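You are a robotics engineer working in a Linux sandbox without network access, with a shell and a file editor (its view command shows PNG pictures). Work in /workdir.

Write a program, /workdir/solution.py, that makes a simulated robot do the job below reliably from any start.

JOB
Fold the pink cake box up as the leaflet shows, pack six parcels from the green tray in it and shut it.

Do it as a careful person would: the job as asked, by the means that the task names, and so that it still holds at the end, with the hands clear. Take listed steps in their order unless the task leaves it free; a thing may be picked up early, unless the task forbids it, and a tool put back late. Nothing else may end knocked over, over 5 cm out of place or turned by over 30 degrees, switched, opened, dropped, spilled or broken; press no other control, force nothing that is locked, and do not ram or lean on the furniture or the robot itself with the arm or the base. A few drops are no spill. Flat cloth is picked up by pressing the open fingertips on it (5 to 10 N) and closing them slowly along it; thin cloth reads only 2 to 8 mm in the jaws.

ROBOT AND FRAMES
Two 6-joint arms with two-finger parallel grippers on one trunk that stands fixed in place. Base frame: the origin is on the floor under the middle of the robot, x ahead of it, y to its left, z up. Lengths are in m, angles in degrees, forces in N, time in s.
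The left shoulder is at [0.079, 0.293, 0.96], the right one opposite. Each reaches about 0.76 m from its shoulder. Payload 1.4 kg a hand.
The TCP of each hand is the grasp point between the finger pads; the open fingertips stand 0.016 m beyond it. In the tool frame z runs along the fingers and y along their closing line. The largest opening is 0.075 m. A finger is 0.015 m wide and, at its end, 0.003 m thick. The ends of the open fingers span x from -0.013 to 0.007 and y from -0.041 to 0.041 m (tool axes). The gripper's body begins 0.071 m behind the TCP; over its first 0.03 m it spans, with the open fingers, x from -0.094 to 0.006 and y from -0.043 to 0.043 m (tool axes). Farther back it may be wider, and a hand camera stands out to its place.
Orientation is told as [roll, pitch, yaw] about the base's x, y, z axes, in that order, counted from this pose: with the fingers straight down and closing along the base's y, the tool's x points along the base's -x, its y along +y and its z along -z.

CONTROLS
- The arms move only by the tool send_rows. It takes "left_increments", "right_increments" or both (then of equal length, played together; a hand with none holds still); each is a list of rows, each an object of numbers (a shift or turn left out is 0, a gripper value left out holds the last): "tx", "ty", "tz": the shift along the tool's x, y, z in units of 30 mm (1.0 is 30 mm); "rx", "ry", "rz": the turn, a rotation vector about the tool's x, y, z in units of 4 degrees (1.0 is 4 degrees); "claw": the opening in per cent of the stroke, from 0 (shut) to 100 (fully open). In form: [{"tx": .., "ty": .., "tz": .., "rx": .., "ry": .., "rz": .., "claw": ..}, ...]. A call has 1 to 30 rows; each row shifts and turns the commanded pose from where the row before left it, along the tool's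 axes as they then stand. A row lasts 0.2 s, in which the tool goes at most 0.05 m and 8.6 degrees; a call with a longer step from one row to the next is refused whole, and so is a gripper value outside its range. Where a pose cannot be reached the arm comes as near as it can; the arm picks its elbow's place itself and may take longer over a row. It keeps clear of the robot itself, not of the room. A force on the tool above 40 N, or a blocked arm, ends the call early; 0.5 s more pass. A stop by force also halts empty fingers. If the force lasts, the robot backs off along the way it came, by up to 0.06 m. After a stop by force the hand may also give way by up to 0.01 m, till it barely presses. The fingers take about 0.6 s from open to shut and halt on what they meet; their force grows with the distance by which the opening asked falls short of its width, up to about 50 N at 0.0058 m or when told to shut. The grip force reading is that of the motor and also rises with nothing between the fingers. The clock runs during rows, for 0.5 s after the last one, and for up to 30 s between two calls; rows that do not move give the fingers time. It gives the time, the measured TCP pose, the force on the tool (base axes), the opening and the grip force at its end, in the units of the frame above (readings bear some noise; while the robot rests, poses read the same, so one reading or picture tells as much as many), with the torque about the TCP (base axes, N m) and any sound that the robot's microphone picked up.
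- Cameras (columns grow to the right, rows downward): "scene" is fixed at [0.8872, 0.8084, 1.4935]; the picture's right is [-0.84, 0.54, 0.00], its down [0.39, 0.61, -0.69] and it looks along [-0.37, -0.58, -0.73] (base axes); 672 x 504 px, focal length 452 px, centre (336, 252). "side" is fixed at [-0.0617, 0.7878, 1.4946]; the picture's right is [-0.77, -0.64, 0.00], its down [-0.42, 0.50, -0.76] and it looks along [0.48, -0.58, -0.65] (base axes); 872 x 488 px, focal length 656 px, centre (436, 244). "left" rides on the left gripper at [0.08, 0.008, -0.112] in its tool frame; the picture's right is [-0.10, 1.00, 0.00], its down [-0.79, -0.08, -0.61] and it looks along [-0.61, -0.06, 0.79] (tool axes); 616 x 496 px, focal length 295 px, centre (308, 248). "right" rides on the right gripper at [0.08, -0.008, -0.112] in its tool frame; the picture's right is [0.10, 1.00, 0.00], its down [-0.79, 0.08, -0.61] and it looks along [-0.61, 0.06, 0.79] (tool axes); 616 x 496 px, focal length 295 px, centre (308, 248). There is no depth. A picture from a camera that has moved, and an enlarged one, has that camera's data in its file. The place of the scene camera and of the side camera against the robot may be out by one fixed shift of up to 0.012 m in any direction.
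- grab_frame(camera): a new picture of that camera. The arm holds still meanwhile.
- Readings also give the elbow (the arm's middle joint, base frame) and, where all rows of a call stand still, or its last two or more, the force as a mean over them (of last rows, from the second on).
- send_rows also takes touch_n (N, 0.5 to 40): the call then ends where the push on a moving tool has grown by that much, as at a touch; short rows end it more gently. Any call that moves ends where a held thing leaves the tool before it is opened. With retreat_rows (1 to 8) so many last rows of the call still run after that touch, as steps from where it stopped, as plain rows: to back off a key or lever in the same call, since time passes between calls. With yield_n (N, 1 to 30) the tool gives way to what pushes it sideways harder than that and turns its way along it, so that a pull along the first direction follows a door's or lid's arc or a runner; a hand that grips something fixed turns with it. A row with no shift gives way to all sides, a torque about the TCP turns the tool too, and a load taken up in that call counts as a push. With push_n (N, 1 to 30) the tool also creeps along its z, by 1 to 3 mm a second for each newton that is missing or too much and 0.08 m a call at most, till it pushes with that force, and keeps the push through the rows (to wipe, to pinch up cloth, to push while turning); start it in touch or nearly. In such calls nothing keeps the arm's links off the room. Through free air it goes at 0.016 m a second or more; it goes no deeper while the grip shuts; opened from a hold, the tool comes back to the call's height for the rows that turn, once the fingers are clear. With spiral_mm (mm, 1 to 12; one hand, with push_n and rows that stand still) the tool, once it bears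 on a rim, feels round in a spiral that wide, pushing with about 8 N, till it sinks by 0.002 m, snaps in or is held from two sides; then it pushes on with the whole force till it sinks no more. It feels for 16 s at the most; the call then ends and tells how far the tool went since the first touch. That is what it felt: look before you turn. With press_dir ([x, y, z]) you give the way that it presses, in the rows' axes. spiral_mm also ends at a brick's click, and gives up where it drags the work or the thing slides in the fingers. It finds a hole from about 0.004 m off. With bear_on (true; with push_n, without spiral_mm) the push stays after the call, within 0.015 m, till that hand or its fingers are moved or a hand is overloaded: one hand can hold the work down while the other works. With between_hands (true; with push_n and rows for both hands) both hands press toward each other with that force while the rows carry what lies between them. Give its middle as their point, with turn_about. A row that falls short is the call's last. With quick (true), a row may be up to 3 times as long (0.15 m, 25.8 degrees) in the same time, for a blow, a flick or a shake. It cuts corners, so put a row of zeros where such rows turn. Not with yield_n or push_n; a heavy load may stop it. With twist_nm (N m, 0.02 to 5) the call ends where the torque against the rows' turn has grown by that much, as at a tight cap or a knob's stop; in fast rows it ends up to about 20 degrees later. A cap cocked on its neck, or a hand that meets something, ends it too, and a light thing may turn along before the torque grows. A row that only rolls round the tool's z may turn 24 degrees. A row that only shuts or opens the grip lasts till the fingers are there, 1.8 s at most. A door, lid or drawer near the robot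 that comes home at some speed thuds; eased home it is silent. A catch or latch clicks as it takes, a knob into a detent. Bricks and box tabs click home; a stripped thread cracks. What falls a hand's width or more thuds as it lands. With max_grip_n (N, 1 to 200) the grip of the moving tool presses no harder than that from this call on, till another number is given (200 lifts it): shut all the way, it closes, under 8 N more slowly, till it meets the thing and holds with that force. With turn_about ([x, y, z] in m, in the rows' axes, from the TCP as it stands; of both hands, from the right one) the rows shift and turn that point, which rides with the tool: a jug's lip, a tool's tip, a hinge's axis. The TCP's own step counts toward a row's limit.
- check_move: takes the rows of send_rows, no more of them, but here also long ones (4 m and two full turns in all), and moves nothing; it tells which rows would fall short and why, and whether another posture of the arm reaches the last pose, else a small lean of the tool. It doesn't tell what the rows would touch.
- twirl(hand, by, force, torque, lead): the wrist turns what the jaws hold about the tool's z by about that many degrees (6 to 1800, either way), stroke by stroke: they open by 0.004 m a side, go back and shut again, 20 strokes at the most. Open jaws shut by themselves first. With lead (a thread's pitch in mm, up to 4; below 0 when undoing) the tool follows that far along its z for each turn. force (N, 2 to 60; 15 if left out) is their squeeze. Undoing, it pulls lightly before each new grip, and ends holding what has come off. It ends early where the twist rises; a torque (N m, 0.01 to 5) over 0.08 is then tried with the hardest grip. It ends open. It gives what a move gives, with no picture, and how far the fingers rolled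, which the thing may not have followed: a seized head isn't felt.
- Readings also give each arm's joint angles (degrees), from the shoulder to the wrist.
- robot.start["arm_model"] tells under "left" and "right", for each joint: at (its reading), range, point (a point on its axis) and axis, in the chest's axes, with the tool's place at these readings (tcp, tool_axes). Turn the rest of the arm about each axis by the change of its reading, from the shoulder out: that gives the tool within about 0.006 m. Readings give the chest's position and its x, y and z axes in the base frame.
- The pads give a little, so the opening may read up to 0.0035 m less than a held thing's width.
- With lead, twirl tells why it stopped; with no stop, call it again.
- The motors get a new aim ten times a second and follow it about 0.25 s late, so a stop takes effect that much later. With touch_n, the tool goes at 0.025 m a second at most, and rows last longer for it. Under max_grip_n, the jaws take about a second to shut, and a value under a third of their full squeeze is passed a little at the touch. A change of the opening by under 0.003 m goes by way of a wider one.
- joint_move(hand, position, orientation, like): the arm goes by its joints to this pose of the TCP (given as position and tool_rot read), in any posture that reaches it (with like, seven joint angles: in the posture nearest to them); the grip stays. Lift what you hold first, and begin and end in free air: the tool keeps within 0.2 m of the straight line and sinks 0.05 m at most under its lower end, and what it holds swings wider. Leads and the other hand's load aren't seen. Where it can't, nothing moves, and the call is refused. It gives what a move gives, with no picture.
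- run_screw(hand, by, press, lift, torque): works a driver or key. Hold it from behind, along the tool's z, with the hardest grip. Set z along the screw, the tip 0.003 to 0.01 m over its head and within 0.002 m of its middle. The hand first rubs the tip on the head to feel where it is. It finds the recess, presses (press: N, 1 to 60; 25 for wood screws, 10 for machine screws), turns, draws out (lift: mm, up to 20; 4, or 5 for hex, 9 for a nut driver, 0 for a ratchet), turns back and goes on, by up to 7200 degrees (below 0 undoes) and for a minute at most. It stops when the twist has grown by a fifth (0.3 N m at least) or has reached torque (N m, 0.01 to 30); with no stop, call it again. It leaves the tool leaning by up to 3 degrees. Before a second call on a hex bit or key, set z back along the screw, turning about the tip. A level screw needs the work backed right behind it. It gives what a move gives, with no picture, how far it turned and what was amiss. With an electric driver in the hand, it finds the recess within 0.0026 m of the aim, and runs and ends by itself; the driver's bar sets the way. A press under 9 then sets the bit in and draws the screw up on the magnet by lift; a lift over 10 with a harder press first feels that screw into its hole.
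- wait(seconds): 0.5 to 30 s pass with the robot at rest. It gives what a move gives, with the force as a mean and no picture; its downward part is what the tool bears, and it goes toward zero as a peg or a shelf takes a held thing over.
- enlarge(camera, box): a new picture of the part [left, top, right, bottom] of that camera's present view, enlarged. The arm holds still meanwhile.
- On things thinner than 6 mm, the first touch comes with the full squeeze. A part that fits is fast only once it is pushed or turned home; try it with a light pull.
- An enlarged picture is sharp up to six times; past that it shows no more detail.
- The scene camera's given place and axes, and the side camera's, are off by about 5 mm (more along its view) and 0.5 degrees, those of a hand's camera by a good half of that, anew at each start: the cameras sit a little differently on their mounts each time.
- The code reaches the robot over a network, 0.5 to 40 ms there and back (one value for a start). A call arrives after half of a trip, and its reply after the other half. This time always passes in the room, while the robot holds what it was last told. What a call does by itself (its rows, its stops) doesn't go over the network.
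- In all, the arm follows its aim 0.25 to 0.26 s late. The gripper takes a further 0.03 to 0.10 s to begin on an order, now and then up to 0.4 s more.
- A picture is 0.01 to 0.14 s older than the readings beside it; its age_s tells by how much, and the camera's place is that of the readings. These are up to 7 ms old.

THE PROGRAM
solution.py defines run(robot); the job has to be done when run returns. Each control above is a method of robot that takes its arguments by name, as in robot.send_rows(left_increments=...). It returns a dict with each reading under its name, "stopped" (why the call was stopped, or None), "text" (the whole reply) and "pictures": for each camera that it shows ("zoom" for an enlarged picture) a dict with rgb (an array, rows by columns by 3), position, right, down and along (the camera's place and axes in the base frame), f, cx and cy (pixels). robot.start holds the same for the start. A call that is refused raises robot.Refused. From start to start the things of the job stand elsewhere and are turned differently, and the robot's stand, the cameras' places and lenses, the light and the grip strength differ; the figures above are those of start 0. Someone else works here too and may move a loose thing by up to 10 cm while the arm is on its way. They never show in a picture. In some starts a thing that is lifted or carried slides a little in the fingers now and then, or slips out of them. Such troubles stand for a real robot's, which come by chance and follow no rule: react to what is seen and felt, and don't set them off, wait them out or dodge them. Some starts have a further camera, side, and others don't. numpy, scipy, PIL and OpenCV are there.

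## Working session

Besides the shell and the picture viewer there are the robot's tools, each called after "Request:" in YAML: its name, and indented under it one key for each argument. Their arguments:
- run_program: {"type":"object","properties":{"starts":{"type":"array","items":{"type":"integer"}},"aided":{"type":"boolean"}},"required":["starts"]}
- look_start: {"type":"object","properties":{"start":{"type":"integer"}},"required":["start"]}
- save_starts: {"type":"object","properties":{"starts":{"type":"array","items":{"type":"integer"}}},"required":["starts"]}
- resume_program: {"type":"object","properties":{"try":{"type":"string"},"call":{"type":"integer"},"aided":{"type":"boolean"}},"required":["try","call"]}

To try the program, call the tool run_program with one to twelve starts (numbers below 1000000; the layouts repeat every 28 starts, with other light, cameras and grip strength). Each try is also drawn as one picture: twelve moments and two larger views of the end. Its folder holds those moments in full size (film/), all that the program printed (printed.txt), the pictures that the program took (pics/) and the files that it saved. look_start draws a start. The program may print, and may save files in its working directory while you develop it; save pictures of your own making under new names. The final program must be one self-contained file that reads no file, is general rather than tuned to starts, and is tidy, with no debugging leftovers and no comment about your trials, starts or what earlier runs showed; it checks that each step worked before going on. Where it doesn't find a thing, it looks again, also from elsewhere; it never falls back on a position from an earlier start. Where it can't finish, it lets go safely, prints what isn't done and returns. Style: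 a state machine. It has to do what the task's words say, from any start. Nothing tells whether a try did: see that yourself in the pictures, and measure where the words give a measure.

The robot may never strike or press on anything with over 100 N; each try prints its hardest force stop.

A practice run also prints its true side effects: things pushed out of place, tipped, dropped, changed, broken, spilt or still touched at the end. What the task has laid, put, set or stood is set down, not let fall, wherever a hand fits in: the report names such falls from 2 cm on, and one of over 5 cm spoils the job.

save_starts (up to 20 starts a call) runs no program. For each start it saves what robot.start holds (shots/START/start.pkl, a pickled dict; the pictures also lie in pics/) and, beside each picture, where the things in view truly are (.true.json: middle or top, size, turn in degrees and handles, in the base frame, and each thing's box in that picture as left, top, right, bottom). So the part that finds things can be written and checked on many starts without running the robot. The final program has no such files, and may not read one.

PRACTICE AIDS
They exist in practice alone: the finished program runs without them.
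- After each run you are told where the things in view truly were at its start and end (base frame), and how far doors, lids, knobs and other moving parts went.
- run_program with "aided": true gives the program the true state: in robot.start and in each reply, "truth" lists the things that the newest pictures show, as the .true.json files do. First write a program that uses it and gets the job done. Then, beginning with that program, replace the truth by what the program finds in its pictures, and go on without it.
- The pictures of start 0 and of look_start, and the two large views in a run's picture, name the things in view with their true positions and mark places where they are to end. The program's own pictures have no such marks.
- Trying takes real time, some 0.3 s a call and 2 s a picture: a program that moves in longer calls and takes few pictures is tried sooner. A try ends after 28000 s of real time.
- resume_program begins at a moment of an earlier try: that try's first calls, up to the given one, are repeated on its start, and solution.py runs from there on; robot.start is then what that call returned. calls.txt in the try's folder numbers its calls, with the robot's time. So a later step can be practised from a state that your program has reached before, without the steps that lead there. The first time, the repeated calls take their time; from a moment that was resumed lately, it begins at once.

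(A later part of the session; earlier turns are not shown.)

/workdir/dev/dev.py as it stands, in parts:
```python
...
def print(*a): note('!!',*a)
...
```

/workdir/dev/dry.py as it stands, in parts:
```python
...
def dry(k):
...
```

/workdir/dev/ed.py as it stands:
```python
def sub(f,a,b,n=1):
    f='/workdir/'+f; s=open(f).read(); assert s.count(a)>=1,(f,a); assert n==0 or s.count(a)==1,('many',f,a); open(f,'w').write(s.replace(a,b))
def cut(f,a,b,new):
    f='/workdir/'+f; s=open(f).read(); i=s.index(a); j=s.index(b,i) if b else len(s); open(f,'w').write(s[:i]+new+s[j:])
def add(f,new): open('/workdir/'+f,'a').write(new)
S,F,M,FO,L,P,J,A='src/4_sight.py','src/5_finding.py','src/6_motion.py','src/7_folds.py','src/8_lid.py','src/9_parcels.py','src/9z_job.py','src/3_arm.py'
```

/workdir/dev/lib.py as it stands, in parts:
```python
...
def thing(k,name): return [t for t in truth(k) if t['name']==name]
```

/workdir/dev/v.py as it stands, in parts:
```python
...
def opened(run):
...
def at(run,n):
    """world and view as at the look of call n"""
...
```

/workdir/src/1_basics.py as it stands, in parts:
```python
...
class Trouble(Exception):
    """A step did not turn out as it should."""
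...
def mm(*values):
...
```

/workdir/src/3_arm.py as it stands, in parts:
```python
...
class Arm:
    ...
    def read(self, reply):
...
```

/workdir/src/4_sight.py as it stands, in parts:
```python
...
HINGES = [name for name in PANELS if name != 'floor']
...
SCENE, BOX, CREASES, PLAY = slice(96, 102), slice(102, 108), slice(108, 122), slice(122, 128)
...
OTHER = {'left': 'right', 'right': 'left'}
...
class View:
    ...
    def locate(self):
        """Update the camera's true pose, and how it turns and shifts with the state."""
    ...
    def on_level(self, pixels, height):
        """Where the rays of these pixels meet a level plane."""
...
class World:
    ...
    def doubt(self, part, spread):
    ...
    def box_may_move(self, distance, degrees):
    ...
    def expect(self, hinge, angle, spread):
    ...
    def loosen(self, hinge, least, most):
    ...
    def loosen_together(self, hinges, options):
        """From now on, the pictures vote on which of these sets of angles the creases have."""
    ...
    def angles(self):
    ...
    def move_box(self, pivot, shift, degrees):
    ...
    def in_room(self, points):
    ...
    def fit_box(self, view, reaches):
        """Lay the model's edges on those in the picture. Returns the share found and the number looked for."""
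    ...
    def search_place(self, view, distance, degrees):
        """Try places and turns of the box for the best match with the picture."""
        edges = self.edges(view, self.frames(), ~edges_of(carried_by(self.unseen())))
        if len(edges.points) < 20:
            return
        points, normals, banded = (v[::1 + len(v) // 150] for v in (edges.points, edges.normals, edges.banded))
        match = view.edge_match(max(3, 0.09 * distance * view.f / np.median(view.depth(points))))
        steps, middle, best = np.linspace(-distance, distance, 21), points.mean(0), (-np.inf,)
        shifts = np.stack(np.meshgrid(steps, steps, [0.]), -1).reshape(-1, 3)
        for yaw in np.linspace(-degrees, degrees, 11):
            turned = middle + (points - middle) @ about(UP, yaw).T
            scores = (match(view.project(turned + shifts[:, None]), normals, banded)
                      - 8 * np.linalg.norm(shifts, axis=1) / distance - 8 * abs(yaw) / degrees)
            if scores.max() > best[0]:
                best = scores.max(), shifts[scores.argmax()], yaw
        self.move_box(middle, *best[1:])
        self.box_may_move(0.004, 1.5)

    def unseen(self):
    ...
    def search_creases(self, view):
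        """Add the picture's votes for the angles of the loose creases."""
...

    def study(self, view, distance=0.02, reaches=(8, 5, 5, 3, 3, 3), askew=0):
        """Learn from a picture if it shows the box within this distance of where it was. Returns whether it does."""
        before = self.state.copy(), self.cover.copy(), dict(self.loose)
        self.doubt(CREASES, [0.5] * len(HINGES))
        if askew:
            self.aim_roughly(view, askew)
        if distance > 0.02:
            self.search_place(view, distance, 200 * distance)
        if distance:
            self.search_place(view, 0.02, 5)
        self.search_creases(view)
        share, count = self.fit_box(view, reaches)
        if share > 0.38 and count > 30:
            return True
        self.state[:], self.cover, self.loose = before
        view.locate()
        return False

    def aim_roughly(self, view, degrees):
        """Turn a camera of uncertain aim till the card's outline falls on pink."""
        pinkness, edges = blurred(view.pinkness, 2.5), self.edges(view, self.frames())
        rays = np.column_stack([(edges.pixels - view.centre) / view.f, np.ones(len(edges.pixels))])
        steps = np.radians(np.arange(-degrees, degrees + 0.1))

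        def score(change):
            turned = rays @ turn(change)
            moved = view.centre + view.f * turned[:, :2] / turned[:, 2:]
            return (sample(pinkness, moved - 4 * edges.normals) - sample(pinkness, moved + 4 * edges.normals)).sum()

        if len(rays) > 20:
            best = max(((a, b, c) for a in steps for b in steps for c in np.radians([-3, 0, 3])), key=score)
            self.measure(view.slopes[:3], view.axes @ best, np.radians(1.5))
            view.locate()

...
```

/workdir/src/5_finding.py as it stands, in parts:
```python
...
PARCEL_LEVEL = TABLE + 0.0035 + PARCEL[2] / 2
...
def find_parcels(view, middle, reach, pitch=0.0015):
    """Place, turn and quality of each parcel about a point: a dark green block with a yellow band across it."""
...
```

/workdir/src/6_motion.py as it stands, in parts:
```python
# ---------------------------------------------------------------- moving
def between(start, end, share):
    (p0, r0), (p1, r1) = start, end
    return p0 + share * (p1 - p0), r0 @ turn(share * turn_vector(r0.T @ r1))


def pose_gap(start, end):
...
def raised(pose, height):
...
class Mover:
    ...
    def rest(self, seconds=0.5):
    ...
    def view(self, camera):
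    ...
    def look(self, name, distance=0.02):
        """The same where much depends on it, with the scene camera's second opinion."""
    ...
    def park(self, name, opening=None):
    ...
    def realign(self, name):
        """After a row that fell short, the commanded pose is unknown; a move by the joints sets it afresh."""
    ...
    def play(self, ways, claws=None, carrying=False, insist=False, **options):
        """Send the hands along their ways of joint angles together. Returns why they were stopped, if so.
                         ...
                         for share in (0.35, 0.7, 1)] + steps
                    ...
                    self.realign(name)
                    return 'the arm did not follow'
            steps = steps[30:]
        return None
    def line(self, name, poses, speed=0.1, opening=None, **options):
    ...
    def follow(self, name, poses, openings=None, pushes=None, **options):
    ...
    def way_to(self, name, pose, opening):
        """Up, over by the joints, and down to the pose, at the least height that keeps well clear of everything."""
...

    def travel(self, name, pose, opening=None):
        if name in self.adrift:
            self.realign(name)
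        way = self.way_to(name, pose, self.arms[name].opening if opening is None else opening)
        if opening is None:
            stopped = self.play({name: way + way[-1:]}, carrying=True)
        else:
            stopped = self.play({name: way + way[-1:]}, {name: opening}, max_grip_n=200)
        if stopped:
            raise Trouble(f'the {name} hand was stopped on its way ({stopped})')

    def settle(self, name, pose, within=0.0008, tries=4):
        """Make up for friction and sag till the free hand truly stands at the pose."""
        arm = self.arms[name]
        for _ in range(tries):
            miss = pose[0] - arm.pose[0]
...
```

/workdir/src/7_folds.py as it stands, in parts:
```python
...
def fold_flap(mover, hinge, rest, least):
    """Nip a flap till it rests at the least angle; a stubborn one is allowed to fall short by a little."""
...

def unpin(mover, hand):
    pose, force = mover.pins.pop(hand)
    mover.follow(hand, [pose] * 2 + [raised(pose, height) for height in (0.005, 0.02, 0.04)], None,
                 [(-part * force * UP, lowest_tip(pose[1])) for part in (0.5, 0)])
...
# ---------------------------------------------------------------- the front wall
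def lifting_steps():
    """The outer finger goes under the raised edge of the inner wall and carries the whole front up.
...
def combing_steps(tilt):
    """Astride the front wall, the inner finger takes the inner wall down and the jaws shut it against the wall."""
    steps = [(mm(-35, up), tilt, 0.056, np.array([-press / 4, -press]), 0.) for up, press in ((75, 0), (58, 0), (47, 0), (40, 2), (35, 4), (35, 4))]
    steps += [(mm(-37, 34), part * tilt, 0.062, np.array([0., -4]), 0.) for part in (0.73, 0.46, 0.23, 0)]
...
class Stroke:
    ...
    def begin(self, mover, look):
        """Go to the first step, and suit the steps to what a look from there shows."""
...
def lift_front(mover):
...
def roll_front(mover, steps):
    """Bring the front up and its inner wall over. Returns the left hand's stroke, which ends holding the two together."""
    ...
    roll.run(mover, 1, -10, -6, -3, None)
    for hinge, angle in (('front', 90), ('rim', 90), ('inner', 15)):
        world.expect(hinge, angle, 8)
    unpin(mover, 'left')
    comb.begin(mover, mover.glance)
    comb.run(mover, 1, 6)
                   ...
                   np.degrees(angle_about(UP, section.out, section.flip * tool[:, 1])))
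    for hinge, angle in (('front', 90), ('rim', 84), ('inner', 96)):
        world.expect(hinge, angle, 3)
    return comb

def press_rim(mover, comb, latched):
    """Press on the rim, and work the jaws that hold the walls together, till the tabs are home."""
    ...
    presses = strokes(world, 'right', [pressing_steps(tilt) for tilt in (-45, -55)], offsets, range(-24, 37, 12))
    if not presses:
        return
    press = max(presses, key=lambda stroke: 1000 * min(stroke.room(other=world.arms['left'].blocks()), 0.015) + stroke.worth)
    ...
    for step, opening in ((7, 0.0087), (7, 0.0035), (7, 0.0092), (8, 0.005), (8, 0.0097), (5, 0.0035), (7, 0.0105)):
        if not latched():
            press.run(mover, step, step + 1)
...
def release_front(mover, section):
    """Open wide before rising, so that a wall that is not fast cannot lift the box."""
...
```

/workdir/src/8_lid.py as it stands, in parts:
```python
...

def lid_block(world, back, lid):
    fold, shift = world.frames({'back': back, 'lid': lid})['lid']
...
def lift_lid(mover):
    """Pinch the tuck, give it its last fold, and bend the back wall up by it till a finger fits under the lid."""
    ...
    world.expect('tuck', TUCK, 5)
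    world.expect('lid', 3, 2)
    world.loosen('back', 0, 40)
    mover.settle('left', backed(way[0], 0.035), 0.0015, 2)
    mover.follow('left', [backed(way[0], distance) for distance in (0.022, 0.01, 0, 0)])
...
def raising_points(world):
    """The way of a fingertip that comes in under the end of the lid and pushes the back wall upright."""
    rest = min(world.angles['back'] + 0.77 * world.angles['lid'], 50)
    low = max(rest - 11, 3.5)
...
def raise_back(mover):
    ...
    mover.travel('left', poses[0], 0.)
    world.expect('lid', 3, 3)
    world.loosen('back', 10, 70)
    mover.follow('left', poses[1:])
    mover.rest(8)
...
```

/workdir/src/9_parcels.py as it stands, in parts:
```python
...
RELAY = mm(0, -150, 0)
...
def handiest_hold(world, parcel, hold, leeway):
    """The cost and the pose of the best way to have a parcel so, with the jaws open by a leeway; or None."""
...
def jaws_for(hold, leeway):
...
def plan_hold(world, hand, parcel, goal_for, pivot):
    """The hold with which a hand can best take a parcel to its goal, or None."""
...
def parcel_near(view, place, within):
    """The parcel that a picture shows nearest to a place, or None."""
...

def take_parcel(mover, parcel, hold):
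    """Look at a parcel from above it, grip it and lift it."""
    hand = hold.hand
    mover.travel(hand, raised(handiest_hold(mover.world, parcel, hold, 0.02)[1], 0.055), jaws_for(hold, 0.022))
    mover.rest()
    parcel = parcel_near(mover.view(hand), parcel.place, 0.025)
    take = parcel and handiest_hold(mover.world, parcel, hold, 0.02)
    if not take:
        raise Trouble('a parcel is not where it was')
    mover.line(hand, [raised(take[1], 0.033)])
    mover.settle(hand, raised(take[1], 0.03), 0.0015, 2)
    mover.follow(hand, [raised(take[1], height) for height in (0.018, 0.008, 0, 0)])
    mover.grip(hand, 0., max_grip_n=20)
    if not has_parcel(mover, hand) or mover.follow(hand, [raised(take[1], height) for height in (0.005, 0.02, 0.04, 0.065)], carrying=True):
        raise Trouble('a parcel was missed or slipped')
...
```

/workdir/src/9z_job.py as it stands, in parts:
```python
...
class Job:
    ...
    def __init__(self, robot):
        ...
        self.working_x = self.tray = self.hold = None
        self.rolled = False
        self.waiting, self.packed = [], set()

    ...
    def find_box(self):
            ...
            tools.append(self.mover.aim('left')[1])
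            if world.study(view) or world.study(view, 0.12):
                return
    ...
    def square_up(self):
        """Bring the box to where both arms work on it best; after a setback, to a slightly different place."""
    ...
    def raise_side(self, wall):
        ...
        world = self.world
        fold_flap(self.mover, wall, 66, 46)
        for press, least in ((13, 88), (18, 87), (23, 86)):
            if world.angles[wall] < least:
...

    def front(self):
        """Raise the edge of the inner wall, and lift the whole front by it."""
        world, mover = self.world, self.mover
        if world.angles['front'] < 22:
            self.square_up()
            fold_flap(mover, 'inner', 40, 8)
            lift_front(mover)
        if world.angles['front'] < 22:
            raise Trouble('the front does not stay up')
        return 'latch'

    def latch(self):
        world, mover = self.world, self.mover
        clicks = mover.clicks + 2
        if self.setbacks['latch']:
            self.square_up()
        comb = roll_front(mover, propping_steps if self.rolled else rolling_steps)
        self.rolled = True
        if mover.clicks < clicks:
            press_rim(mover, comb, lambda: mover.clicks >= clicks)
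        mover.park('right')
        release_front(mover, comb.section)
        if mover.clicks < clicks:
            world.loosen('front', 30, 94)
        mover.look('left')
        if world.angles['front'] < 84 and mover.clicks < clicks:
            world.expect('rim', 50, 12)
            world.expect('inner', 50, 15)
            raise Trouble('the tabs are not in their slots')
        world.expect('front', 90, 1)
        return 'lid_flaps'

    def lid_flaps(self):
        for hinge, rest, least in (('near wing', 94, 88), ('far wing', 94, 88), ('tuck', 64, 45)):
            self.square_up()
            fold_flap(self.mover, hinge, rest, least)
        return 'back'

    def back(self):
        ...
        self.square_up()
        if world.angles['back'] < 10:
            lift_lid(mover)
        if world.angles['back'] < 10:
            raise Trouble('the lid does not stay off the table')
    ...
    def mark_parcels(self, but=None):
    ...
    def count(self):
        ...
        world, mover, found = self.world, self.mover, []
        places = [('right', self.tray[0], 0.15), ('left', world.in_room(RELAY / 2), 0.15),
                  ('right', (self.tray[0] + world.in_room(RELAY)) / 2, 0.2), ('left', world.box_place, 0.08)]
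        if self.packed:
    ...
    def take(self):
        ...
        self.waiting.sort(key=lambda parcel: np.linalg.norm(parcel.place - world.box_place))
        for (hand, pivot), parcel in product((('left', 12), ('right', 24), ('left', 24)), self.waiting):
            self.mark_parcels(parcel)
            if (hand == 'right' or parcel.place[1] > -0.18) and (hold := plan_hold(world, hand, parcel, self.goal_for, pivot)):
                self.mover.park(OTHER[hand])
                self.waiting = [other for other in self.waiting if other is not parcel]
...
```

```bash
cd /workdir && cp -r src bak/src_0930b && cat > /tmp/e.py <<'EOF'
exec(open('/workdir/dev/ed.py').read())
cut(S,"    def study(self, view","    def aim_roughly",'''    def study(self, view, distance=0.02, reaches=(8, 5, 5, 3, 3, 3), askew=0):
        """Learn from a picture where the box is, within this distance of where it was. Returns False if it is not there."""
        before = best = self.state.copy(), self.cover.copy(), dict(self.loose)
        needed, counts = 0.42, []
        for search in sorted({0, min(distance, 0.02), distance}):
            self.recall(view, *before)
            self.doubt(CREASES, [0.5] * len(HINGES))
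            if askew:
                self.aim_roughly(view, askew)
            if search > 0.02:
                self.search_place(view, search, 200 * search)
            if search:
                self.search_place(view, 0.02, 5)
            if distance:
                self.box_may_move(0.004, 1.5)
            self.search_creases(view)
            share, count = self.fit_box(view, reaches)
            counts.append(count)
            if share > needed and count > 30:
                best, needed = (self.state.copy(), self.cover.copy(), dict(self.loose)), share + 0.06
            if needed > 0.9:
                break
        self.recall(view, *best)
        return best is not before or counts[0] <= 30

    def recall(self, view, state, cover, loose):
        self.state[:], self.cover, self.loose = state, cover.copy(), dict(loose)
        view.locate()

''')
sub(S,"        self.move_box(middle, *best[1:])\n        self.box_may_move(0.004, 1.5)\n","        self.move_box(middle, *best[1:])\n")
sub(J,"fold_flap(self.mover, wall, 66, 46)","fold_flap(self.mover, wall, 81, 46)")
sub(J,"((13, 88), (18, 87), (23, 86))","((21, 88), (24, 87), (24, 86))")
cut(J,"    def front(self):","    def lid_flaps",'''    def front(self):
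        """Raise the edge of the inner wall, and lift the whole front by it."""
        world, mover = self.world, self.mover
        if world.angles['front'] < 30:
            self.square_up()
            if world.angles['front'] < 6:
                fold_flap(mover, 'inner', 40, 8)
            lift_front(mover)
        if world.angles['front'] < 30:
            raise Trouble('the front does not stay up')
        return 'latch'

    def latch(self):
        """Each of the two tabs clicks as it goes home; a front that stands by itself is trusted only after more tries."""
        world, mover = self.world, self.mover
        if world.angles['front'] < 30:
            return 'front'
        if world.angles['front'] < 84:
            mover.clicks = 0
        if mover.clicks < 2:
            if self.setbacks['latch']:
                self.square_up()
            try:
                comb = roll_front(mover, propping_steps if world.angles['rim'] + world.angles['inner'] > 70 else rolling_steps)
                press_rim(mover, comb)
                mover.park('right')
                release_front(mover, comb.section)
            finally:
                world.loosen_together(('front', 'rim', 'inner'), FRONT_SHAPES)
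            mover.look('left')
        if world.angles['front'] < 84 or mover.clicks < 2 and self.setbacks['latch'] < 2:
            raise Trouble('the tabs are not in their slots')
        for hinge, angle in zip(('front', 'rim', 'inner'), LATCHED):
            world.expect(hinge, angle, 1)
        return 'lid_flaps'

''')
sub(J,"        self.rolled = False\n","")
sub(J,"if world.study(view) or world.study(view, 0.12):","if world.study(view, 0.12):")
sub(FO,"def lifting_steps():",'''LATCHED = 90, 84, 96
# The angles of the front wall, its rim and the inner wall: as lifted, half rolled, rolled but loose, and fast.
FRONT_SHAPES = ([(front, 8, 10) for front in range(0, 55, 6)] + [(70, 65, 70), (80, 70, 85), LATCHED]
                + [(front, *roll) for front in range(14, 63, 8) for roll in ((22, 8), (40, 12), (55, 18), (45, 40), (52, 60))])


def lifting_steps():''')
sub(FO,'''(('front', 90), ('rim', 90), ('inner', 15)):
        world.expect(hinge, angle, 8)
    unpin(mover, 'left')
    comb.begin(mover, mover.glance)''','''(('front', 90), ('rim', 58), ('inner', 20)):
        world.expect(hinge, angle, 6)
    unpin(mover, 'left', 0.095)
    comb.begin(mover, mover.confirm)''')
sub(FO,"""    for hinge, angle in (('front', 90), ('rim', 84), ('inner', 96)):
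        world.expect(hinge, angle, 3)""","""    for hinge, angle in zip(('front', 'rim', 'inner'), LATCHED):
        world.expect(hinge, angle, 3)""")
sub(FO,"((75, 0), (58, 0), (47, 0), (40, 2)","((85, 0), (62, 0), (48, 0), (40, 2)")
sub(FO,'''def unpin(mover, hand):
    pose, force = mover.pins.pop(hand)
    mover.follow(hand, [pose] * 2 + [raised(pose, height) for height in (0.005, 0.02, 0.04)], None,''','''def unpin(mover, hand, rise=0.04):
    pose, force = mover.pins.pop(hand)
    mover.follow(hand, [pose] * 2 + [raised(pose, height) for height in (0.005, *np.arange(0.02, rise + 0.001, 0.02))], None,''')
sub(FO,"unpin(mover, 'left', 0.095)","unpin(mover, 'left', 0.08)")
sub(FO,"def press_rim(mover, comb, latched):","def press_rim(mover, comb):")
sub(FO,"    if not presses:\n","    if mover.clicks >= 2 or not presses:\n")
sub(FO,"if not latched():","if mover.clicks < 2:")
sub(L,'''    world.expect('lid', 3, 2)
    world.loosen('back', 0, 40)
''','''    world.loosen_together(('back', 'lid'), list(product(range(0, 31, 2), range(0, 13, 4))))
''')
sub(L,'''    world.expect('lid', 3, 3)
    world.loosen('back', 10, 70)
''','''    world.loosen_together(('back', 'lid'), list(product(range(10, 59, 3), range(0, 13, 4))))
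''')
EOF
python3 /tmp/e.py && ./build.py dev >/dev/null; grep -v "  see " runs/070_start0/log.txt | tail -32 | cut -c1-240; sed -n '/STATE back/,/STATE take/p' runs/070_start0/log.txt | cut -c1-200
```

```text
86 STOP nip<fold_flap<raise_side<near_side stopped in row 3 (left hand): the force on the tool passed its limit a
102 STOP nip<fold_flap<raise_side<near_side stopped in row 4 (left hand): the force on the tool passed its limit a
194 STATE far_side t=295 [460 272 -21] nea=88 nfe=-12 nbe=-12
303 STATE ears t=466 [409 263  -9] nea=87 far=88 ffe=-13 nbe=-12 fbe=-13
375 STATE front t=620 [413 266  -9] nea=88 far=89 nfe=89 nbe=89 fbe=90
406 STATE latch t=663 [414 270 -10] nea=88 rim=10 inn=8 fro=43 nfe=89 nbe=88 fbe=89
460 STATE lid_flaps t=732 [399 264  -7] nea=87 far=88 rim=19 inn=5 fro=13 nfe=88 ffe=88 nbe=88
548 STOP nip<fold_flap<lid_flaps stopped in row 10 (left hand): the held thing left the tool; the comma
626 STATE back t=964 [398 220  -6] far=88 nw=92 fw=97 nbe=88 fbe=89 tuc=42
643 !! Trying to fold the back wall: the box is not where it was
643 STATE recover t=999 [399 220  -5] nea=88 far=88 rim=20 inn=5 fro=15 nfe=87 ffe=88 tuc=60
652 STATE back t=1015 [397 224  -6] nea=88 far=88 nw=91 bac=10 nfe=87 nbe=88 fbe=89 lid=10
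665 STATE count t=1056 [397 225  -6] nea=88 nw=91 fw=97 bac=38 nbe=89 fbe=89 lid=11 tuc=60
677 STATE take t=1082 [397 225  -6] nw=91 fw=97 inn=5 bac=38 nbe=89 lid=11 tuc=60
687 STATE put t=1100 [397 225  -6] nea=88 far=88 rim=20 inn=5 fro=15 nfe=87 ffe=88
695 STATE take t=1113 [398 223  -6] nea=88 far=88 fw=97 bac=38 ffe=88 nbe=89 fbe=89 lid=11
698 !! Trying to pack the parcels: a parcel is not where it was
698 STATE recover t=1120 [398 223  -6] nea=88 far=88 rim=20 inn=5 fro=15 nfe=87 ffe=88
703 STATE count t=1127 [397 223  -6] nea=88 nw=91 fw=97 bac=38 nbe=89 fbe=89 lid=11 tuc=60
726 STATE take t=1178 [397 223  -6] nea=88 nw=91 fw=97 bac=38 nbe=89 lid=11 tuc=60
728 OUT OF REACH travel<take_parcel<take
729 !! Trying to pack the parcels: the left hand was stopped on its way (the arm did not follow)
729 STATE recover t=1187 [397 223  -6] nea=88 far=88 rim=20 inn=5 fro=15 nfe=87 ffe=88
732 STATE count t=1191 [397 223  -6] nea=88 nw=91 fw=97 bac=38 nbe=89 fbe=89 lid=11 tuc=60
755 STATE take t=1242 [397 223  -6] nea=88 nw=91 fw=97 bac=38 nbe=89 lid=11 tuc=60
765 STATE put t=1259 [397 223  -6] nea=88 far=88 rim=20 inn=5 fro=15 nfe=87 ffe=88
774 STATE take t=1272 [402 227  -4] nea=88 far=88 nw=91 bac=38 nfe=87 nbe=89 fbe=89 lid=11
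783 STATE put t=1286 [402 227  -4] far=88 rim=20 inn=5 fro=15 nfe=87 ffe=88 fbe=89
792 STATE take t=1298 [400 228  -5] nea=88 far=88 fw=97 bac=38 ffe=88 nbe=89 fbe=89 lid=11
801 STATE put t=1312 [400 228  -5] nea=88 far=88 rim=20 inn=5 fro=15 nfe=87 ffe=88
804 !! Trying to pack the parcels: the box has moved
804 END recover t=1316
626 STATE back t=964 [398 220  -6] far=88 nw=92 fw=97 nbe=88 fbe=89 tuc=42
629   see r pin 0.51/209  d [-2  0  0] e [-12   2   0] fro=90(15) rim=86(20)
633   see l lift_lid 0.49/307  d [3 0 1] e [-8  2  1] fro=90(15) rim=85(20) inn=98(5)
643   see l lift_lid 0.31/267 BAD d [0 0 0] e [-9 -3  1] fro=90(15) rim=85(20) inn=98(5) bac=20
643 !! Trying to fold the back wall: the box is not where it was
643 STATE recover t=999 [399 220  -5] nea=88 far=88 rim=20 inn=5 fro=15 nfe=87 ffe=88 tuc=60
649   see l find_box 0.26/438 BAD d [0 0 0] e [-9 -3  1] bac=20(10) lid=3(10)
649   see l find_box 0.19/366 BAD d [0 0 0] e [-9 -3  1] bac=20(10) lid=3(10)
652   see l find_box 0.58/256  d [-1  4  0] e [-11   1   0] bac=26(10) lid=3(10)
652 STATE back t=1015 [397 224  -6] nea=88 far=88 nw=91 bac=10 nfe=87 nbe=88 fbe=89 lid=10
655   see r pin 0.56/207  d [-1  0  0] e [-11   1   0] fro=90(15) rim=85(20) inn=98(5) bac=14
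665   see l find_box 0.40/415  d [0 1 0] e [-11   2   0] bac=44(38) lid=3(11)
665 STATE count t=1056 [397 225  -6] nea=88 nw=91 fw=97 bac=38 nbe=89 fbe=89 lid=11 tuc=60
677 STATE take t=1082 [397 225  -6] nw=91 fw=97 inn=5 bac=38 nbe=89 lid=11 tuc=60
```

```bash
cd /workdir && cat dev/dry.py; cat src/5_finding.py
```

```text
"""kinematic dry run: dry.py starts..."""
import os,sys; os.environ['OMP_NUM_THREADS']=os.environ['OPENBLAS_NUM_THREADS']='1'
exec(open('/workdir/dev/lib.py').read()); cv2.setNumThreads(1)
import traceback
class Refused(Exception): pass
class Mock:
    Refused=Refused
    def __init__(s,k):
        s.start=start(k); s.w=World(s.start); s.A=s.w.arms; s.t=0; s.n=0; s.pics=0; s.open={h:.075 for h in s.A}; s.job=None; s.low=[]
    def reply(s,**x):
        r=dict(stopped=None,text='',time=s.t,**x); s.n+=1
        for h,a in s.A.items():
            p,R=a.chain(a.joints)[:2]; j=np.zeros(7); j[JOINTS]=np.degrees(a.joints)
            grip=s.job.state in('take','put') and s.open[h]<.001
            r.update({h+'_position':p,h+'_tool_rot':Rotation.from_matrix(R@FINGERS_DOWN).as_euler('xyz',degrees=True),h+'_joint angles':j,h+'_grip_width':.035 if grip else s.open[h],h+'_ft_force':[0,0,0],h+'_finger_force':20*grip})
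        return r
    def send_rows(s,**a):
        n=0
        for h,arm in s.A.items():
            for row in a.get(h+'_increments',[]):
                if 'claw' in row: s.open[h]=row['claw']*.00075
            if h+'_increments' in a: n=len(a[h+'_increments']); arm.joints=s.job.mover.aims[h].copy()
        assert 0<n<=30; s.t+=.2*n+.5
        return s.reply(**({'heard':'click'} if sys._getframe(4).f_code.co_name=='press_rim' else {}))
    def wait(s,seconds): s.t+=seconds; return s.reply()
    def joint_move(s,**a): return s.reply()
    def grab_frame(s,camera): s.pics+=1; return dict(pictures={camera:s.start['pictures'][camera]})
    def enlarge(s,camera,box): s.pics+=1; return dict(pictures={'zoom':s.start['pictures'][camera]})
def dry(k):
    global find_parcels,find_tray,print,parcel_near
    out=[]; print=lambda *a:out.append(' '.join(map(str,a))); R=Mock(k); job=R.job=Job(R); w=job.world
    A={h:0 for h in HINGES}; tray=thing(k,'green tray'); P=[Parcel(np.array(t['centre']),t['yaw']) for t in thing(k,'parcel')]
    def study(w,v,*a):
        for h in w.unseen():
            ang,votes=w.loose[h]
            if 'ear' in h: A[h]=-8 if ang[-1]<30 else 89
            elif h=='inner': A[h]=14
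            elif h=='front': A[h]=45 if ang[0]<10 else 90
            elif h=='back': A[h]=20 if ang[0]<5 else 41
            else: A[h]=22 if A[h]<8 else 52 if A[h]<36 else 90
            w.expect(h,A[h],2); w.loose[h]=ang,votes+1
        return True
    World.study=study; World.fit_fingertips=lambda *a:2; World.__doc__=''
    find_parcels=lambda v,m,r:[(p.place,p.yaw,1.2) for p in ([job.spot(i) for i in job.packed]+P)[:6]]
    parcel_near=lambda v,place,d:min(P+[job.goal_for(Hold('right',0,0,False))],key=lambda p:np.linalg.norm(p.place-place))._replace(place=place) if 0 else PN[0]
    PN=[None]; tp=globals().setdefault('_tp',take_parcel)
    def take(m,p,h): PN[0]=p; out.append(h.hand[0]+'%d'%h.pitch+'s'*(h.shift>0)+'L'*h.lengthwise); tp(m,p,h)
    globals()['take_parcel']=take
    job.see_tray=job.mark_tray; t0=time.time()
    try:
        while job.state!='done' and sum(job.setbacks.values())<4:
            s0=job.state; job.step()
            if s0 in('survey','near_side','far_side'): out.append(str((w.box_lie*[1e3,1e3,1]).round().astype(int)))
    except Exception: out.append(traceback.format_exc()[-700:])
    return '%d: %s | %s t=%.0f calls %d pics %d cpu %.0f'%(k,' '.join(out),job.state,R.t,R.n,R.pics,time.time()-t0)
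if __name__=='__main__':
    from multiprocessing import Pool
    with Pool(2) as p:
        for r in p.imap(dry,[int(a) for a in sys.argv[1:]]): sys.stdout.write(r+'\n'); sys.stdout.flush()


# ---------------------------------------------------------------- finding things in maps of the table
TRAY = mm(200, 260, 12)
PARCEL = mm(64, 36, 19)
PARCEL_LEVEL = TABLE + 0.0035 + PARCEL[2] / 2


def level_grid(low, high, pitch, height):
    """Points of a map, rows along x and columns along y."""
    x, y = np.meshgrid(*(np.arange(a, b, pitch) for a, b in zip(low, high)), indexing='ij')
    return np.stack([x, y, np.full_like(x, height)], -1)


def seen_from_above(view, grid):
    """The logarithms of red, green and blue at the points of a map, and which of them the view shows."""
    return (*np.moveaxis(sample(view.log, view.project(grid)), -1, 0),
            view.shows(grid.reshape(-1, 3)).reshape(grid.shape[:2]))


def rectangle(size):
    return np.array([(-1, -1), (1, -1), (1, 1), (-1, 1)]) * size[:2] / 2


def stencil(outlines, yaw, pitch, half):
    shape = np.zeros((2 * half + 1,) * 2, np.uint8)
    for outline in outlines:
        corners = outline @ about(UP, yaw)[:2, :2].T / pitch + half
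        cv2.fillPoly(shape, [np.round(corners[:, ::-1] * 16).astype(np.int32)], 1, shift=4)
    return shape.astype(np.float32)


def find_shape(views, colour, outlines, height, yaws, pitch=0.005):
    """Place, turn and quality of a flat shape's best match in a map of where its colour is."""
    grid = level_grid((0.1, -0.8), (1.0, 0.9), pitch, height)
    votes = sum(np.clip(colour(red, green, blue), -1, 1) * shown for red, green, blue, shown in
                (seen_from_above(view, grid) for view in views))
    half, best = int(max(np.linalg.norm(o, axis=1).max() for o in outlines) / pitch) + 5, (-np.inf,)
    padded = np.pad(np.clip(votes, -1, 1).astype(np.float32), half)
    for yaw in yaws:
        shape = stencil(outlines, yaw, pitch, half)
        weights = 2 * shape - cv2.dilate(shape, np.ones((9, 9)))
        scores = cv2.matchTemplate(padded, weights, cv2.TM_CCORR) / np.abs(weights).sum()
        if scores.max() > best[0]:
            best = scores.max(), grid[np.unravel_index(scores.argmax(), scores.shape)], yaw
    return best[1], best[2], best[0]


def find_blank(views):
    def pink(red, green, blue):
        return np.where(green > np.log(262), (blue - green + 0.05) / 0.05, np.minimum(blue - green + 0.08, red - green - 0.05) / 0.1)

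    return find_shape(views, pink, [panel[3] for panel in PANELS.values()], TABLE + CARD, range(-180, 180, 3))


def find_tray(views):
    def green_tint(red, green, blue):
        return np.minimum(green - red - 0.01, green - blue - 0.03) / 0.08

    return find_shape(views, green_tint, [rectangle(TRAY)], TABLE + TRAY[2], range(0, 180, 3))


def find_table_edge(views, box, pitch=0.005):
    """The x of the last long straight change of colour between the robot and the box."""
    grid = level_grid((0.1, box[1] - 0.45), (box[0] - 0.06, box[1] + 0.5), pitch, TABLE)
    steps = np.zeros(len(grid) - 4)
    for view in views:
        red, _, blue, shown = seen_from_above(view, grid)
        change = (red - blue)[4:] - (red - blue)[:-4] + 0.3 * np.abs(red[4:] - red[:-4])
        both = shown[4:] & shown[:-4]
        steps = np.maximum(steps, [np.median(row[seen]) if seen.sum() > 45 else 0 for row, seen in zip(change, both)])
    clear = np.flatnonzero(steps > 0.1)
    return grid[clear[-1] + 1, 0, 0] if len(clear) else None


def find_parcels(view, middle, reach, pitch=0.0015):
    """Place, turn and quality of each parcel about a point: a dark green block with a yellow band across it."""
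    grid = level_grid(middle[:2] - reach - 0.05, middle[:2] + reach + 0.05, pitch, middle[2])
    red, green, _, shown = seen_from_above(view, grid)
    lighter = cv2.morphologyEx(red * shown, cv2.MORPH_CLOSE, cv2.getStructuringElement(cv2.MORPH_ELLIPSE, (45, 45)))
    bright, yellow = (cv2.morphologyEx(layer, cv2.MORPH_TOPHAT, np.ones((7, 7))) for layer in (red, red - green))
    dark = np.clip((lighter - red) / 0.25 - 0.25, 0, 1) * np.clip((green - red) / 0.08, 0, 1) * shown
    band = np.clip(np.minimum(bright / 0.35, yellow / 0.15), 0, 1) * np.minimum(2 * cv2.morphologyEx(dark, cv2.MORPH_CLOSE, np.ones((7, 7))), 1)
    dark = np.maximum(dark, band)
    half = int(0.055 / pitch)

    def match(yaw, slant, part):
        """The top and the foot of a parcel seen aslant lie apart in the map, to either side of its middle."""
        slant = slant @ about(UP, yaw)[:2, :2]
        outline = cv2.convexHull(np.vstack([rectangle(PARCEL) + slant, rectangle(PARCEL) - slant]).astype(np.float32))[:, 0]
        body, strip = (stencil([o], yaw, pitch, half) for o in (outline, rectangle(mm(2, 32)) + slant))
        rim = cv2.dilate(body, np.ones((9, 9))) - body
        return (cv2.filter2D(dark[part], -1, body / body.sum() - 0.7 * rim / rim.sum(), borderType=cv2.BORDER_CONSTANT)
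                + cv2.filter2D(band[part], -1, 0.5 * strip / strip.sum(), borderType=cv2.BORDER_CONSTANT))

    rough, found = np.max([match(yaw, np.zeros(2), ...) for yaw in range(0, 180, 15)], 0), []
    while rough.max() > 0.5 and len(found) < 12:
        cell = np.unravel_index(rough.argmax(), rough.shape)
        part = tuple(slice(max(k - half - 10, 0), k + half + 11) for k in cell)
        away = grid[cell] - view.place
        near = np.linalg.norm(grid[part] - grid[cell], axis=-1) < 0.012
        scores = np.array([match(yaw, away[:2] / -away[2] * PARCEL[2] / 2, part) * near for yaw in range(0, 180, 3)])
        step, *best = np.unravel_index(scores.argmax(), scores.shape)
        place = grid[part][tuple(best)]
        found.append((place, 3. * step, scores.max()))
        rough[cell] = 0
        rough[(np.abs((grid - place) @ about(UP, 3. * step))[..., :2] < PARCEL[:2] * 0.8).all(-1)] = 0
    return [(place, yaw, quality) for place, yaw, quality in found
            if quality > 0.7 and not any(better > quality and np.linalg.norm(other - place) < 0.03 for other, _, better in found)]
```

```bash
cd /workdir && cat > /tmp/t.py <<'EOF'
import sys; sys.argv=['x']
__name__='x'
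exec(open('/workdir/dev/v.py').read())
import functools; opened=functools.cache(opened)
d,st,log,L=opened('070_start0')
for e in log:
    if 690<=e['n']<=756 and e['call']=='grab_frame':
        w,v,_=at('070_start0',e['n'])
        P=[t for x in log if x['n']==e['n'] for t in x['reply'].get('truth',[]) if 'parcel' in t['name']]
        fn=[x[0] for x in e['where']][1:4]
        mid=v.on_level(v.centre*[1,.7],PARCEL_LEVEL)
        t=time.time(); f=find_parcels(v,mid,0.2)
        print(e['n'],fn,'found',[(*(p[:2]*1e3).round().astype(int).tolist(),int(y),round(float(q),2)) for p,y,q in f],'%.1fs'%(time.time()-t))
        if e['n'] in(698,706): print('  true',[(*(np.array(t['centre'])*1e3).round().astype(int).tolist(),int(t['yaw'])%180) for t in P])
        if e['n'] in (698,706): cv2.imwrite('/tmp/p%d.png'%e['n'],v.rgb[...,::-1])
e=[e for e in log if e['n']==728][0]; print(e['reply']['text'][:900]); print(e['args'].keys())
for n in(727,728): print([x for x in log if x['n']==n][0]['reply'].get('left_joint angles'))
EOF
timeout 200 python3 /tmp/t.py; python3 -c "
import cv2,numpy as np,glob
cv2.imwrite('/tmp/a.png',np.hstack([cv2.imread(f) for f in sorted(glob.glob('/tmp/p698.png')+glob.glob('/tmp/p706.png'))]))"
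```

```text
690 ['view', 'glance', 'confirm'] found [] 0.2s
698 ['view', 'take_parcel', 'take'] found [(489, -174, 144, 1.08), (443, -105, 138, 1.18), (516, -93, 138, 0.8), (365, -168, 141, 1.04)] 0.8s
  true [(461, 254, 732, 84), (491, -174, 733, 143), (440, -232, 733, 134), (543, -115, 733, 135), (369, -170, 733, 141), (449, -107, 733, 138)]
703 ['view', 'peer', 'find_box'] found [(447, 255, 84, 1.16)] 0.3s
706 ['view', 'peer', 'peer_at'] found [(448, 257, 87, 1.12)] 0.3s
  true [(461, 254, 732, 84), (491, -174, 733, 143), (440, -232, 733, 134), (543, -115, 733, 135), (369, -170, 733, 141), (449, -107, 733, 138)]
710 ['view', 'peer', 'peer_at'] found [(431, -232, 135, 1.22), (532, -117, 138, 1.33), (362, -171, 135, 1.12), (482, -174, 141, 1.2), (434, -115, 138, 0.77)] 1.0s
714 ['view', 'peer', 'peer_at'] found [] 0.2s
718 ['view', 'peer', 'peer_at'] found [(530, -114, 138, 1.29), (359, -169, 138, 0.97)] 0.5s
722 ['view', 'peer', 'peer_at'] found [(448, 256, 84, 1.03)] 0.3s
726 ['view', 'peer', 'peer_at'] found [(429, -232, 135, 1.25), (530, -117, 135, 1.21), (360, -171, 144, 1.23), (438, -109, 141, 1.2), (477, -177, 141, 1.05)] 0.8s
732 ['view', 'peer', 'find_box'] found [(447, 256, 84, 1.13)] 0.3s
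735 ['view', 'peer', 'peer_at'] found [(448, 257, 84, 0.86)] 0.3s
739 ['view', 'peer', 'peer_at'] found [(431, -233, 138, 1.24), (532, -117, 138, 1.32), (482, -174, 144, 1.2), (362, -170, 138, 1.1), (436, -114, 138, 0.84)] 0.9s
743 ['view', 'peer', 'peer_at'] found [] 0.2s
747 ['view', 'peer', 'peer_at'] found [(531, -112, 135, 1.3), (360, -168, 138, 1.01)] 0.4s
751 ['view', 'peer', 'peer_at'] found [(449, 255, 84, 1.09)] 0.3s
755 ['view', 'peer', 'peer_at'] found [(428, -232, 138, 1.23), (360, -171, 141, 1.23), (530, -117, 135, 1.2), (479, -175, 138, 1.22), (437, -109, 138, 1.15)] 0.8sTraceback (most recent call last):
  File "/tmp/t.py", line 16, in <module>
    e=[e for e in log if e['n']==728][0]; print(e['reply']['text'][:900]); print(e['args'].keys())
                                                ~~~~~~~~~~^^^^^^^^
KeyError: 'text'
```

View /tmp/a.png

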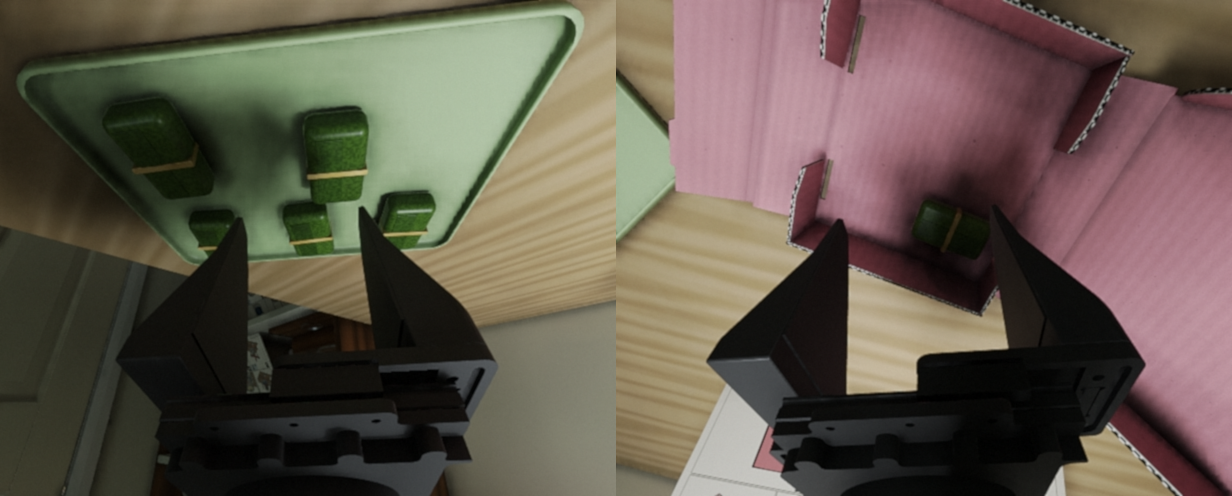

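```bash
cd /workdir && cat > /tmp/t.py <<'EOF'
import sys; sys.argv=['x']
__name__='x'
exec(open('/workdir/dev/v.py').read())
import functools; opened=functools.cache(opened)
d,st,log,L=opened('070_start0')
w,v,_=at('070_start0',698); a=w.arms['left']; p,R=a.pose; print(p,R[:,2],np.degrees(a.joints).round())
for c in ((438,-109),(430,-115),(443,-105)):
  for r in (.025,.06,.1):
    print(c,r,[(*(p[:2]*1e3).round().astype(int).tolist(),int(y),round(float(q),2)) for p,y,q in find_parcels(v,np.r_[mm(*c),PARCEL_LEVEL],r)])
for n in(727,728):
    e=[x for x in log if x['n']==n][0]; print(n,e['args'],e['reply'].get('left_joint angles'),e['reply'].get('left_position'),e['reply'].get('stopped'))
print(a.low if hasattr(a,'low') else '')
EOF
timeout 200 python3 /tmp/t.py; grep -n -i -B1 -A1 "out of reach" runs/070_start0/calls.txt | cut -c1-500 | head; sed -n '/def reach/,/def pushing/p' src/3_arm.py
```

```text
[ 0.41 -0.11  0.8 ] [ 0.28 -0.26 -0.92] [50. 58. 59. 37. 93.  5.]
(438, -109) 0.025 [(443, -104, 138, 1.18), (370, -158, 147, 0.82)]
(438, -109) 0.06 [(489, -174, 144, 1.15), (444, -106, 138, 1.17), (363, -171, 138, 1.09), (517, -91, 132, 0.73)]
(438, -109) 0.1 [(489, -173, 144, 1.14), (443, -104, 138, 1.18), (518, -91, 135, 0.82), (366, -167, 147, 1.04)]
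(430, -115) 0.025 [(444, -106, 138, 1.17), (367, -163, 147, 0.96), (480, -174, 120, 0.71)]
(430, -115) 0.06 [(488, -174, 144, 1.18), (443, -105, 138, 1.18), (364, -168, 138, 1.11), (517, -91, 138, 0.78)]
(430, -115) 0.1 [(489, -173, 144, 1.17), (444, -106, 138, 1.17), (517, -92, 132, 0.78), (366, -167, 147, 1.04)]
(443, -105) 0.025 [(443, -105, 138, 1.18)]
(443, -105) 0.06 [(488, -176, 144, 1.09), (443, -105, 138, 1.18), (516, -93, 138, 0.8), (363, -170, 138, 1.09)]
(443, -105) 0.1 [(488, -174, 144, 1.18), (443, -105, 138, 1.18), (517, -93, 138, 0.79), (365, -168, 141, 1.05)]
727 {'right_increments': 9} [-26.3, 7.7, 0.0, 106.2, 64.4, 92.1, -5.8] [0.2943, 0.4279, 0.936] None
728 {'left_increments': 27, 'max_grip_n': 200} [44.3, 59.2, 0.0, 18.0, 70.0, 91.3, 1.4] [0.4667, -0.0928, 0.9823] None

    def reach(self, tcps, tools):
        """Rough joint readings for many poses at once, and the degrees that are left to the nearest limit."""
        (base, shoulder, elbow, wrist, side, roll), (swing, pitch, _, _, yaw, twist) = self.points, self.axes
        crossing = side + yaw * ((roll - side) @ yaw)
        hubs = tcps + tools @ ((crossing - self.tcp) @ self.tool)
        turns = np.zeros(hubs.shape[:-1] + (6,))
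        turns[..., 0] = angle_about(swing, crossing - base, hubs - base)
        centres = base + spun(hubs - base, swing, -turns[..., 0])
        ahead, across = (spun(tools @ (v @ self.tool), swing, -turns[..., 0]) for v in (twist, yaw))
        turns[..., 4] = (np.arcsin(np.clip(ahead @ pitch, -1, 1)) - np.arcsin(twist @ pitch)) * np.sign(cross(yaw, twist) @ pitch)
        bend = angle_about(pitch, spun(twist, yaw, turns[..., 4]), ahead)
        turns[..., 5] = angle_about(twist, yaw, spun(spun(across, pitch, -bend), yaw, -turns[..., 4]))
        span = centres - spun(crossing - wrist, pitch, bend) - shoulder
        upper, lower = elbow - shoulder, wrist - elbow
        cosine = ((span ** 2).sum(-1) - upper @ upper - lower @ lower) / (2 * np.linalg.norm(upper) * np.linalg.norm(lower))
        turns[..., 2] = np.arccos(np.clip(cosine, -1, 1)) - angle_about(pitch, upper, lower)
        turns[..., 1] = angle_about(pitch, upper + spun(lower, pitch, turns[..., 2]), span)
        turns[..., 3] = bend - turns[..., 1] - turns[..., 2]
        offsets = (self.errors[:36].reshape(6, 6)[:, :3] * self.axes).sum(1)
        joints = (self.home + turns - offsets + np.pi) % (2 * np.pi) - np.pi
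        room = np.minimum(np.degrees(joints - self.limits[:, 0]) - [0, 0, 20, 0, 0, 0], np.degrees(self.limits[:, 1] - joints) - [0, 0, 8, 0, 0, 0])
        return joints, np.minimum(room.min(-1), (hubs[..., 0] - TRUNK) * 500)

    def solve(self, tcp, tool, seed=None, margin=2.):
        """Joint readings that bring the hand truly to this pose, or None."""
        low, high = self.limits[:, 0] + np.radians(margin), self.limits[:, 1] - np.radians(margin)
        if seed is None:
            seed = self.reach(tcp, tool)[0]
        joints, last = np.clip(seed, low, high), np.inf
        for _ in range(40):
            place, axes, points, joint_axes, _ = self.true_chain(joints)
            miss = np.r_[tcp - place, 0.2 * turn_vector(tool @ axes.T)]
            size = np.linalg.norm(miss)
            if size < 1e-4:
                return joints
            if abs(last - size) < 2e-5:
                break
            slopes = np.vstack([cross(joint_axes, place - points).T, 0.2 * joint_axes.T])
            step = slopes.T @ np.linalg.solve(slopes @ slopes.T + 5e-5 * np.eye(6), miss)
            joints, last = np.clip(joints + step * min(1, 0.4 / np.abs(step).max()), low, high), size
        return None

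    def pushing(self, joints, force, point):
```

```bash
cd /workdir && cat > /tmp/e.py <<'EOF'
exec(open('/workdir/dev/ed.py').read())
cut(P,"def take_parcel","    mover.line(hand, [raised(take[1], 0.033)])",'''def take_parcel(mover, parcel, hold):
    """Look at a parcel from above it, grip it and lift it."""
    hand, take = hold.hand, handiest_hold(mover.world, parcel, hold, 0.02)
    for _ in range(3):
        mover.travel(hand, raised(take[1], 0.055), jaws_for(hold, 0.022))
        mover.rest()
        above, parcel = take[1], parcel_near(mover.view(hand), parcel.place, 0.045)
        if not (take := parcel and handiest_hold(mover.world, parcel, hold, 0.02)):
            raise Trouble('a parcel is not where it was')
        if np.less(pose_gap(above, take[1]), (0.012, 15)).all():
            break
    else:
        raise Trouble('a parcel is not seen alike twice')
''')
cut(J,"        for (hand, pivot), parcel in product(","                self.mover.park(OTHER[hand])",'''        for (hand, reach, pivot), parcel in product((('left', 0.5, 12), ('right', 0.8, 24), ('left', 0.65, 24)), self.waiting):
            self.mark_parcels(parcel)
            near = np.linalg.norm((parcel.place - world.arms[hand].points[1])[:2]) < reach
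            if near and (hold := plan_hold(world, hand, parcel, self.goal_for, pivot)):
''')
sub(J,"""('right', self.tray[0], 0.15), ('left', world.in_room(RELAY / 2), 0.15),
                  ('right', (self.tray[0] + world.in_room(RELAY)) / 2, 0.2), ('left', world.box_place, 0.08)]""",
"""('right', self.tray[0], 0.15), ('right', (2 * self.tray[0] + world.in_room(RELAY)) / 3, 0.2),
                  ('left', world.in_room(RELAY / 2), 0.15), ('left', world.box_place, 0.08)]""")
cut(M,"    def travel(self","    def settle",'''    def travel(self, name, pose, opening=None):
        for _ in range(2):
            if name in self.adrift:
                self.realign(name)
            way = self.way_to(name, pose, self.arms[name].opening if opening is None else opening)
            if opening is None:
                stopped = self.play({name: way + way[-1:]}, carrying=True)
            else:
                stopped = self.play({name: way + way[-1:]}, {name: opening}, max_grip_n=200)
            if stopped != FELL_SHORT:
                break
        if stopped:
            raise Trouble(f'the {name} hand was stopped on its way ({stopped})')

''')
sub(M,"return 'the arm did not follow'","return FELL_SHORT")
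sub(M,"def between(start, end, share):","FELL_SHORT = 'the arm did not follow'\n\n\ndef between(start, end, share):")
sub(J,"""        if world.angles['back'] < 10:
            lift_lid(mover)
        if world.angles['back'] < 10:""","""        if lid_slope(world) < 11:
            lift_lid(mover)
        if lid_slope(world) < 11:""")
sub(L,"def lid_block(","""def lid_slope(world):
    \"\"\"The angle at which the end of the open lid stands, seen from the foot of the back wall.\"\"\"
    return world.angles['back'] + 0.77 * world.angles['lid']


def lid_block(""")
sub(L,"min(world.angles['back'] + 0.77 * world.angles['lid'], 50)","min(lid_slope(world), 50)")
cut('dev/dry.py',"        for h in w.unseen():","        return True",'''        for hs,(ang,votes) in list(w.loose.items()):
            if votes.any(): continue
            h=hs[0]
            if 'ear' in h: A[h]=-8 if ang[-1,0]<30 else 89
            elif h=='inner': A[h]=14
            elif hs==('front',): A[h]=42
            elif h=='front': A.update(front=90,rim=84,inner=96)
            elif h=='back': A[h]=20 if ang[0,0]<5 else 41; A['lid']=4
            else: A[h]=22 if A[h]<8 else 52 if A[h]<36 else 90
            for h in hs: w.expect(h,A[h],2)
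            w.loose[hs]=ang,votes+1
''')
EOF
python3 /tmp/e.py; ./build.py >/dev/null; cat > /tmp/t.py <<'EOF'
exec(open('/workdir/dev/lib.py').read())
for k in range(28):
    try: P=thing(k,'parcel'); T=thing(k,'green tray')
    except Exception as e: print(k,e); continue
    T=T[0] if isinstance(T,list) else T
    print(k,'tray',(np.array(T['centre'][:2])*1e3).round().astype(int),int(T['yaw'])%180,'dist R',sorted(int(1e3*np.hypot(t['centre'][0]-.079,t['centre'][1]+.293)) for t in P),'yaws',sorted(int(t['yaw'])%180 for t in P)[::5])
EOF
python3 /tmp/t.py; timeout 500 python3 dev/dry.py 23 8 0 5 7 25 26 4
```

```text
23: [550 255  36] [437 256  36] [450 250 -14] r24 l0 r24 l0 r24 l0 r24 l0 Trying to pack the parcels: no parcel can be taken r24 l0 Trying to pack the parcels: no parcel can be taken r24 l0 | done t=908 calls 486 pics 104 cpu 22
8: [510 150   9] [445 206   9] [455 242 -15] r24 l0 r24 l0 r24 l0 r24 l0 r24 l0 r24 l0 | done t=876 calls 471 pics 100 cpu 21
0: [500 285 -12] [387 285 -12] [400 265  -8] r12 l0 r12 l0 r12 l0 r12 l0 r12 l0 r12 l0 | done t=886 calls 481 pics 102 cpu 23
5: [510 235  15] [387 236  15] [400 265  -8] r12 l0 r24 l0 r12 l0 r24 l0 r12 l0 r12 l0 | done t=875 calls 480 pics 102 cpu 22
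7: [385 295  18] [385 295  18] [400 305  -8] l0 l12 l12 r24 l0 r12 l0 r12 l0 | done t=796 calls 432 pics 94 cpu 22
25: [385 290   9] [385 290   9] [400 305  -8] l0 l0 l12 l0 l12 r12 l0 | done t=742 calls 400 pics 90 cpu 21
26: [515 310 -27] [387 300 -27] [400 285  -8] l12 r24 l0 r12 l0 r12 l0 r12 l0 r12 l0 | done t=861 calls 468 pics 100 cpu 23
4: [455   0  -6] [396 209  -6] [396 209  -6] r12 l0 r12 l0 r12 l0 r12 l0 r12 l0 r12 l0 | done t=851 calls 463 pics 98 cpu 24Traceback (most recent call last):
  File "/tmp/t.py", line 5, in <module>
    T=T[0] if isinstance(T,list) else T
      ~^^^
IndexError: list index out of range
```

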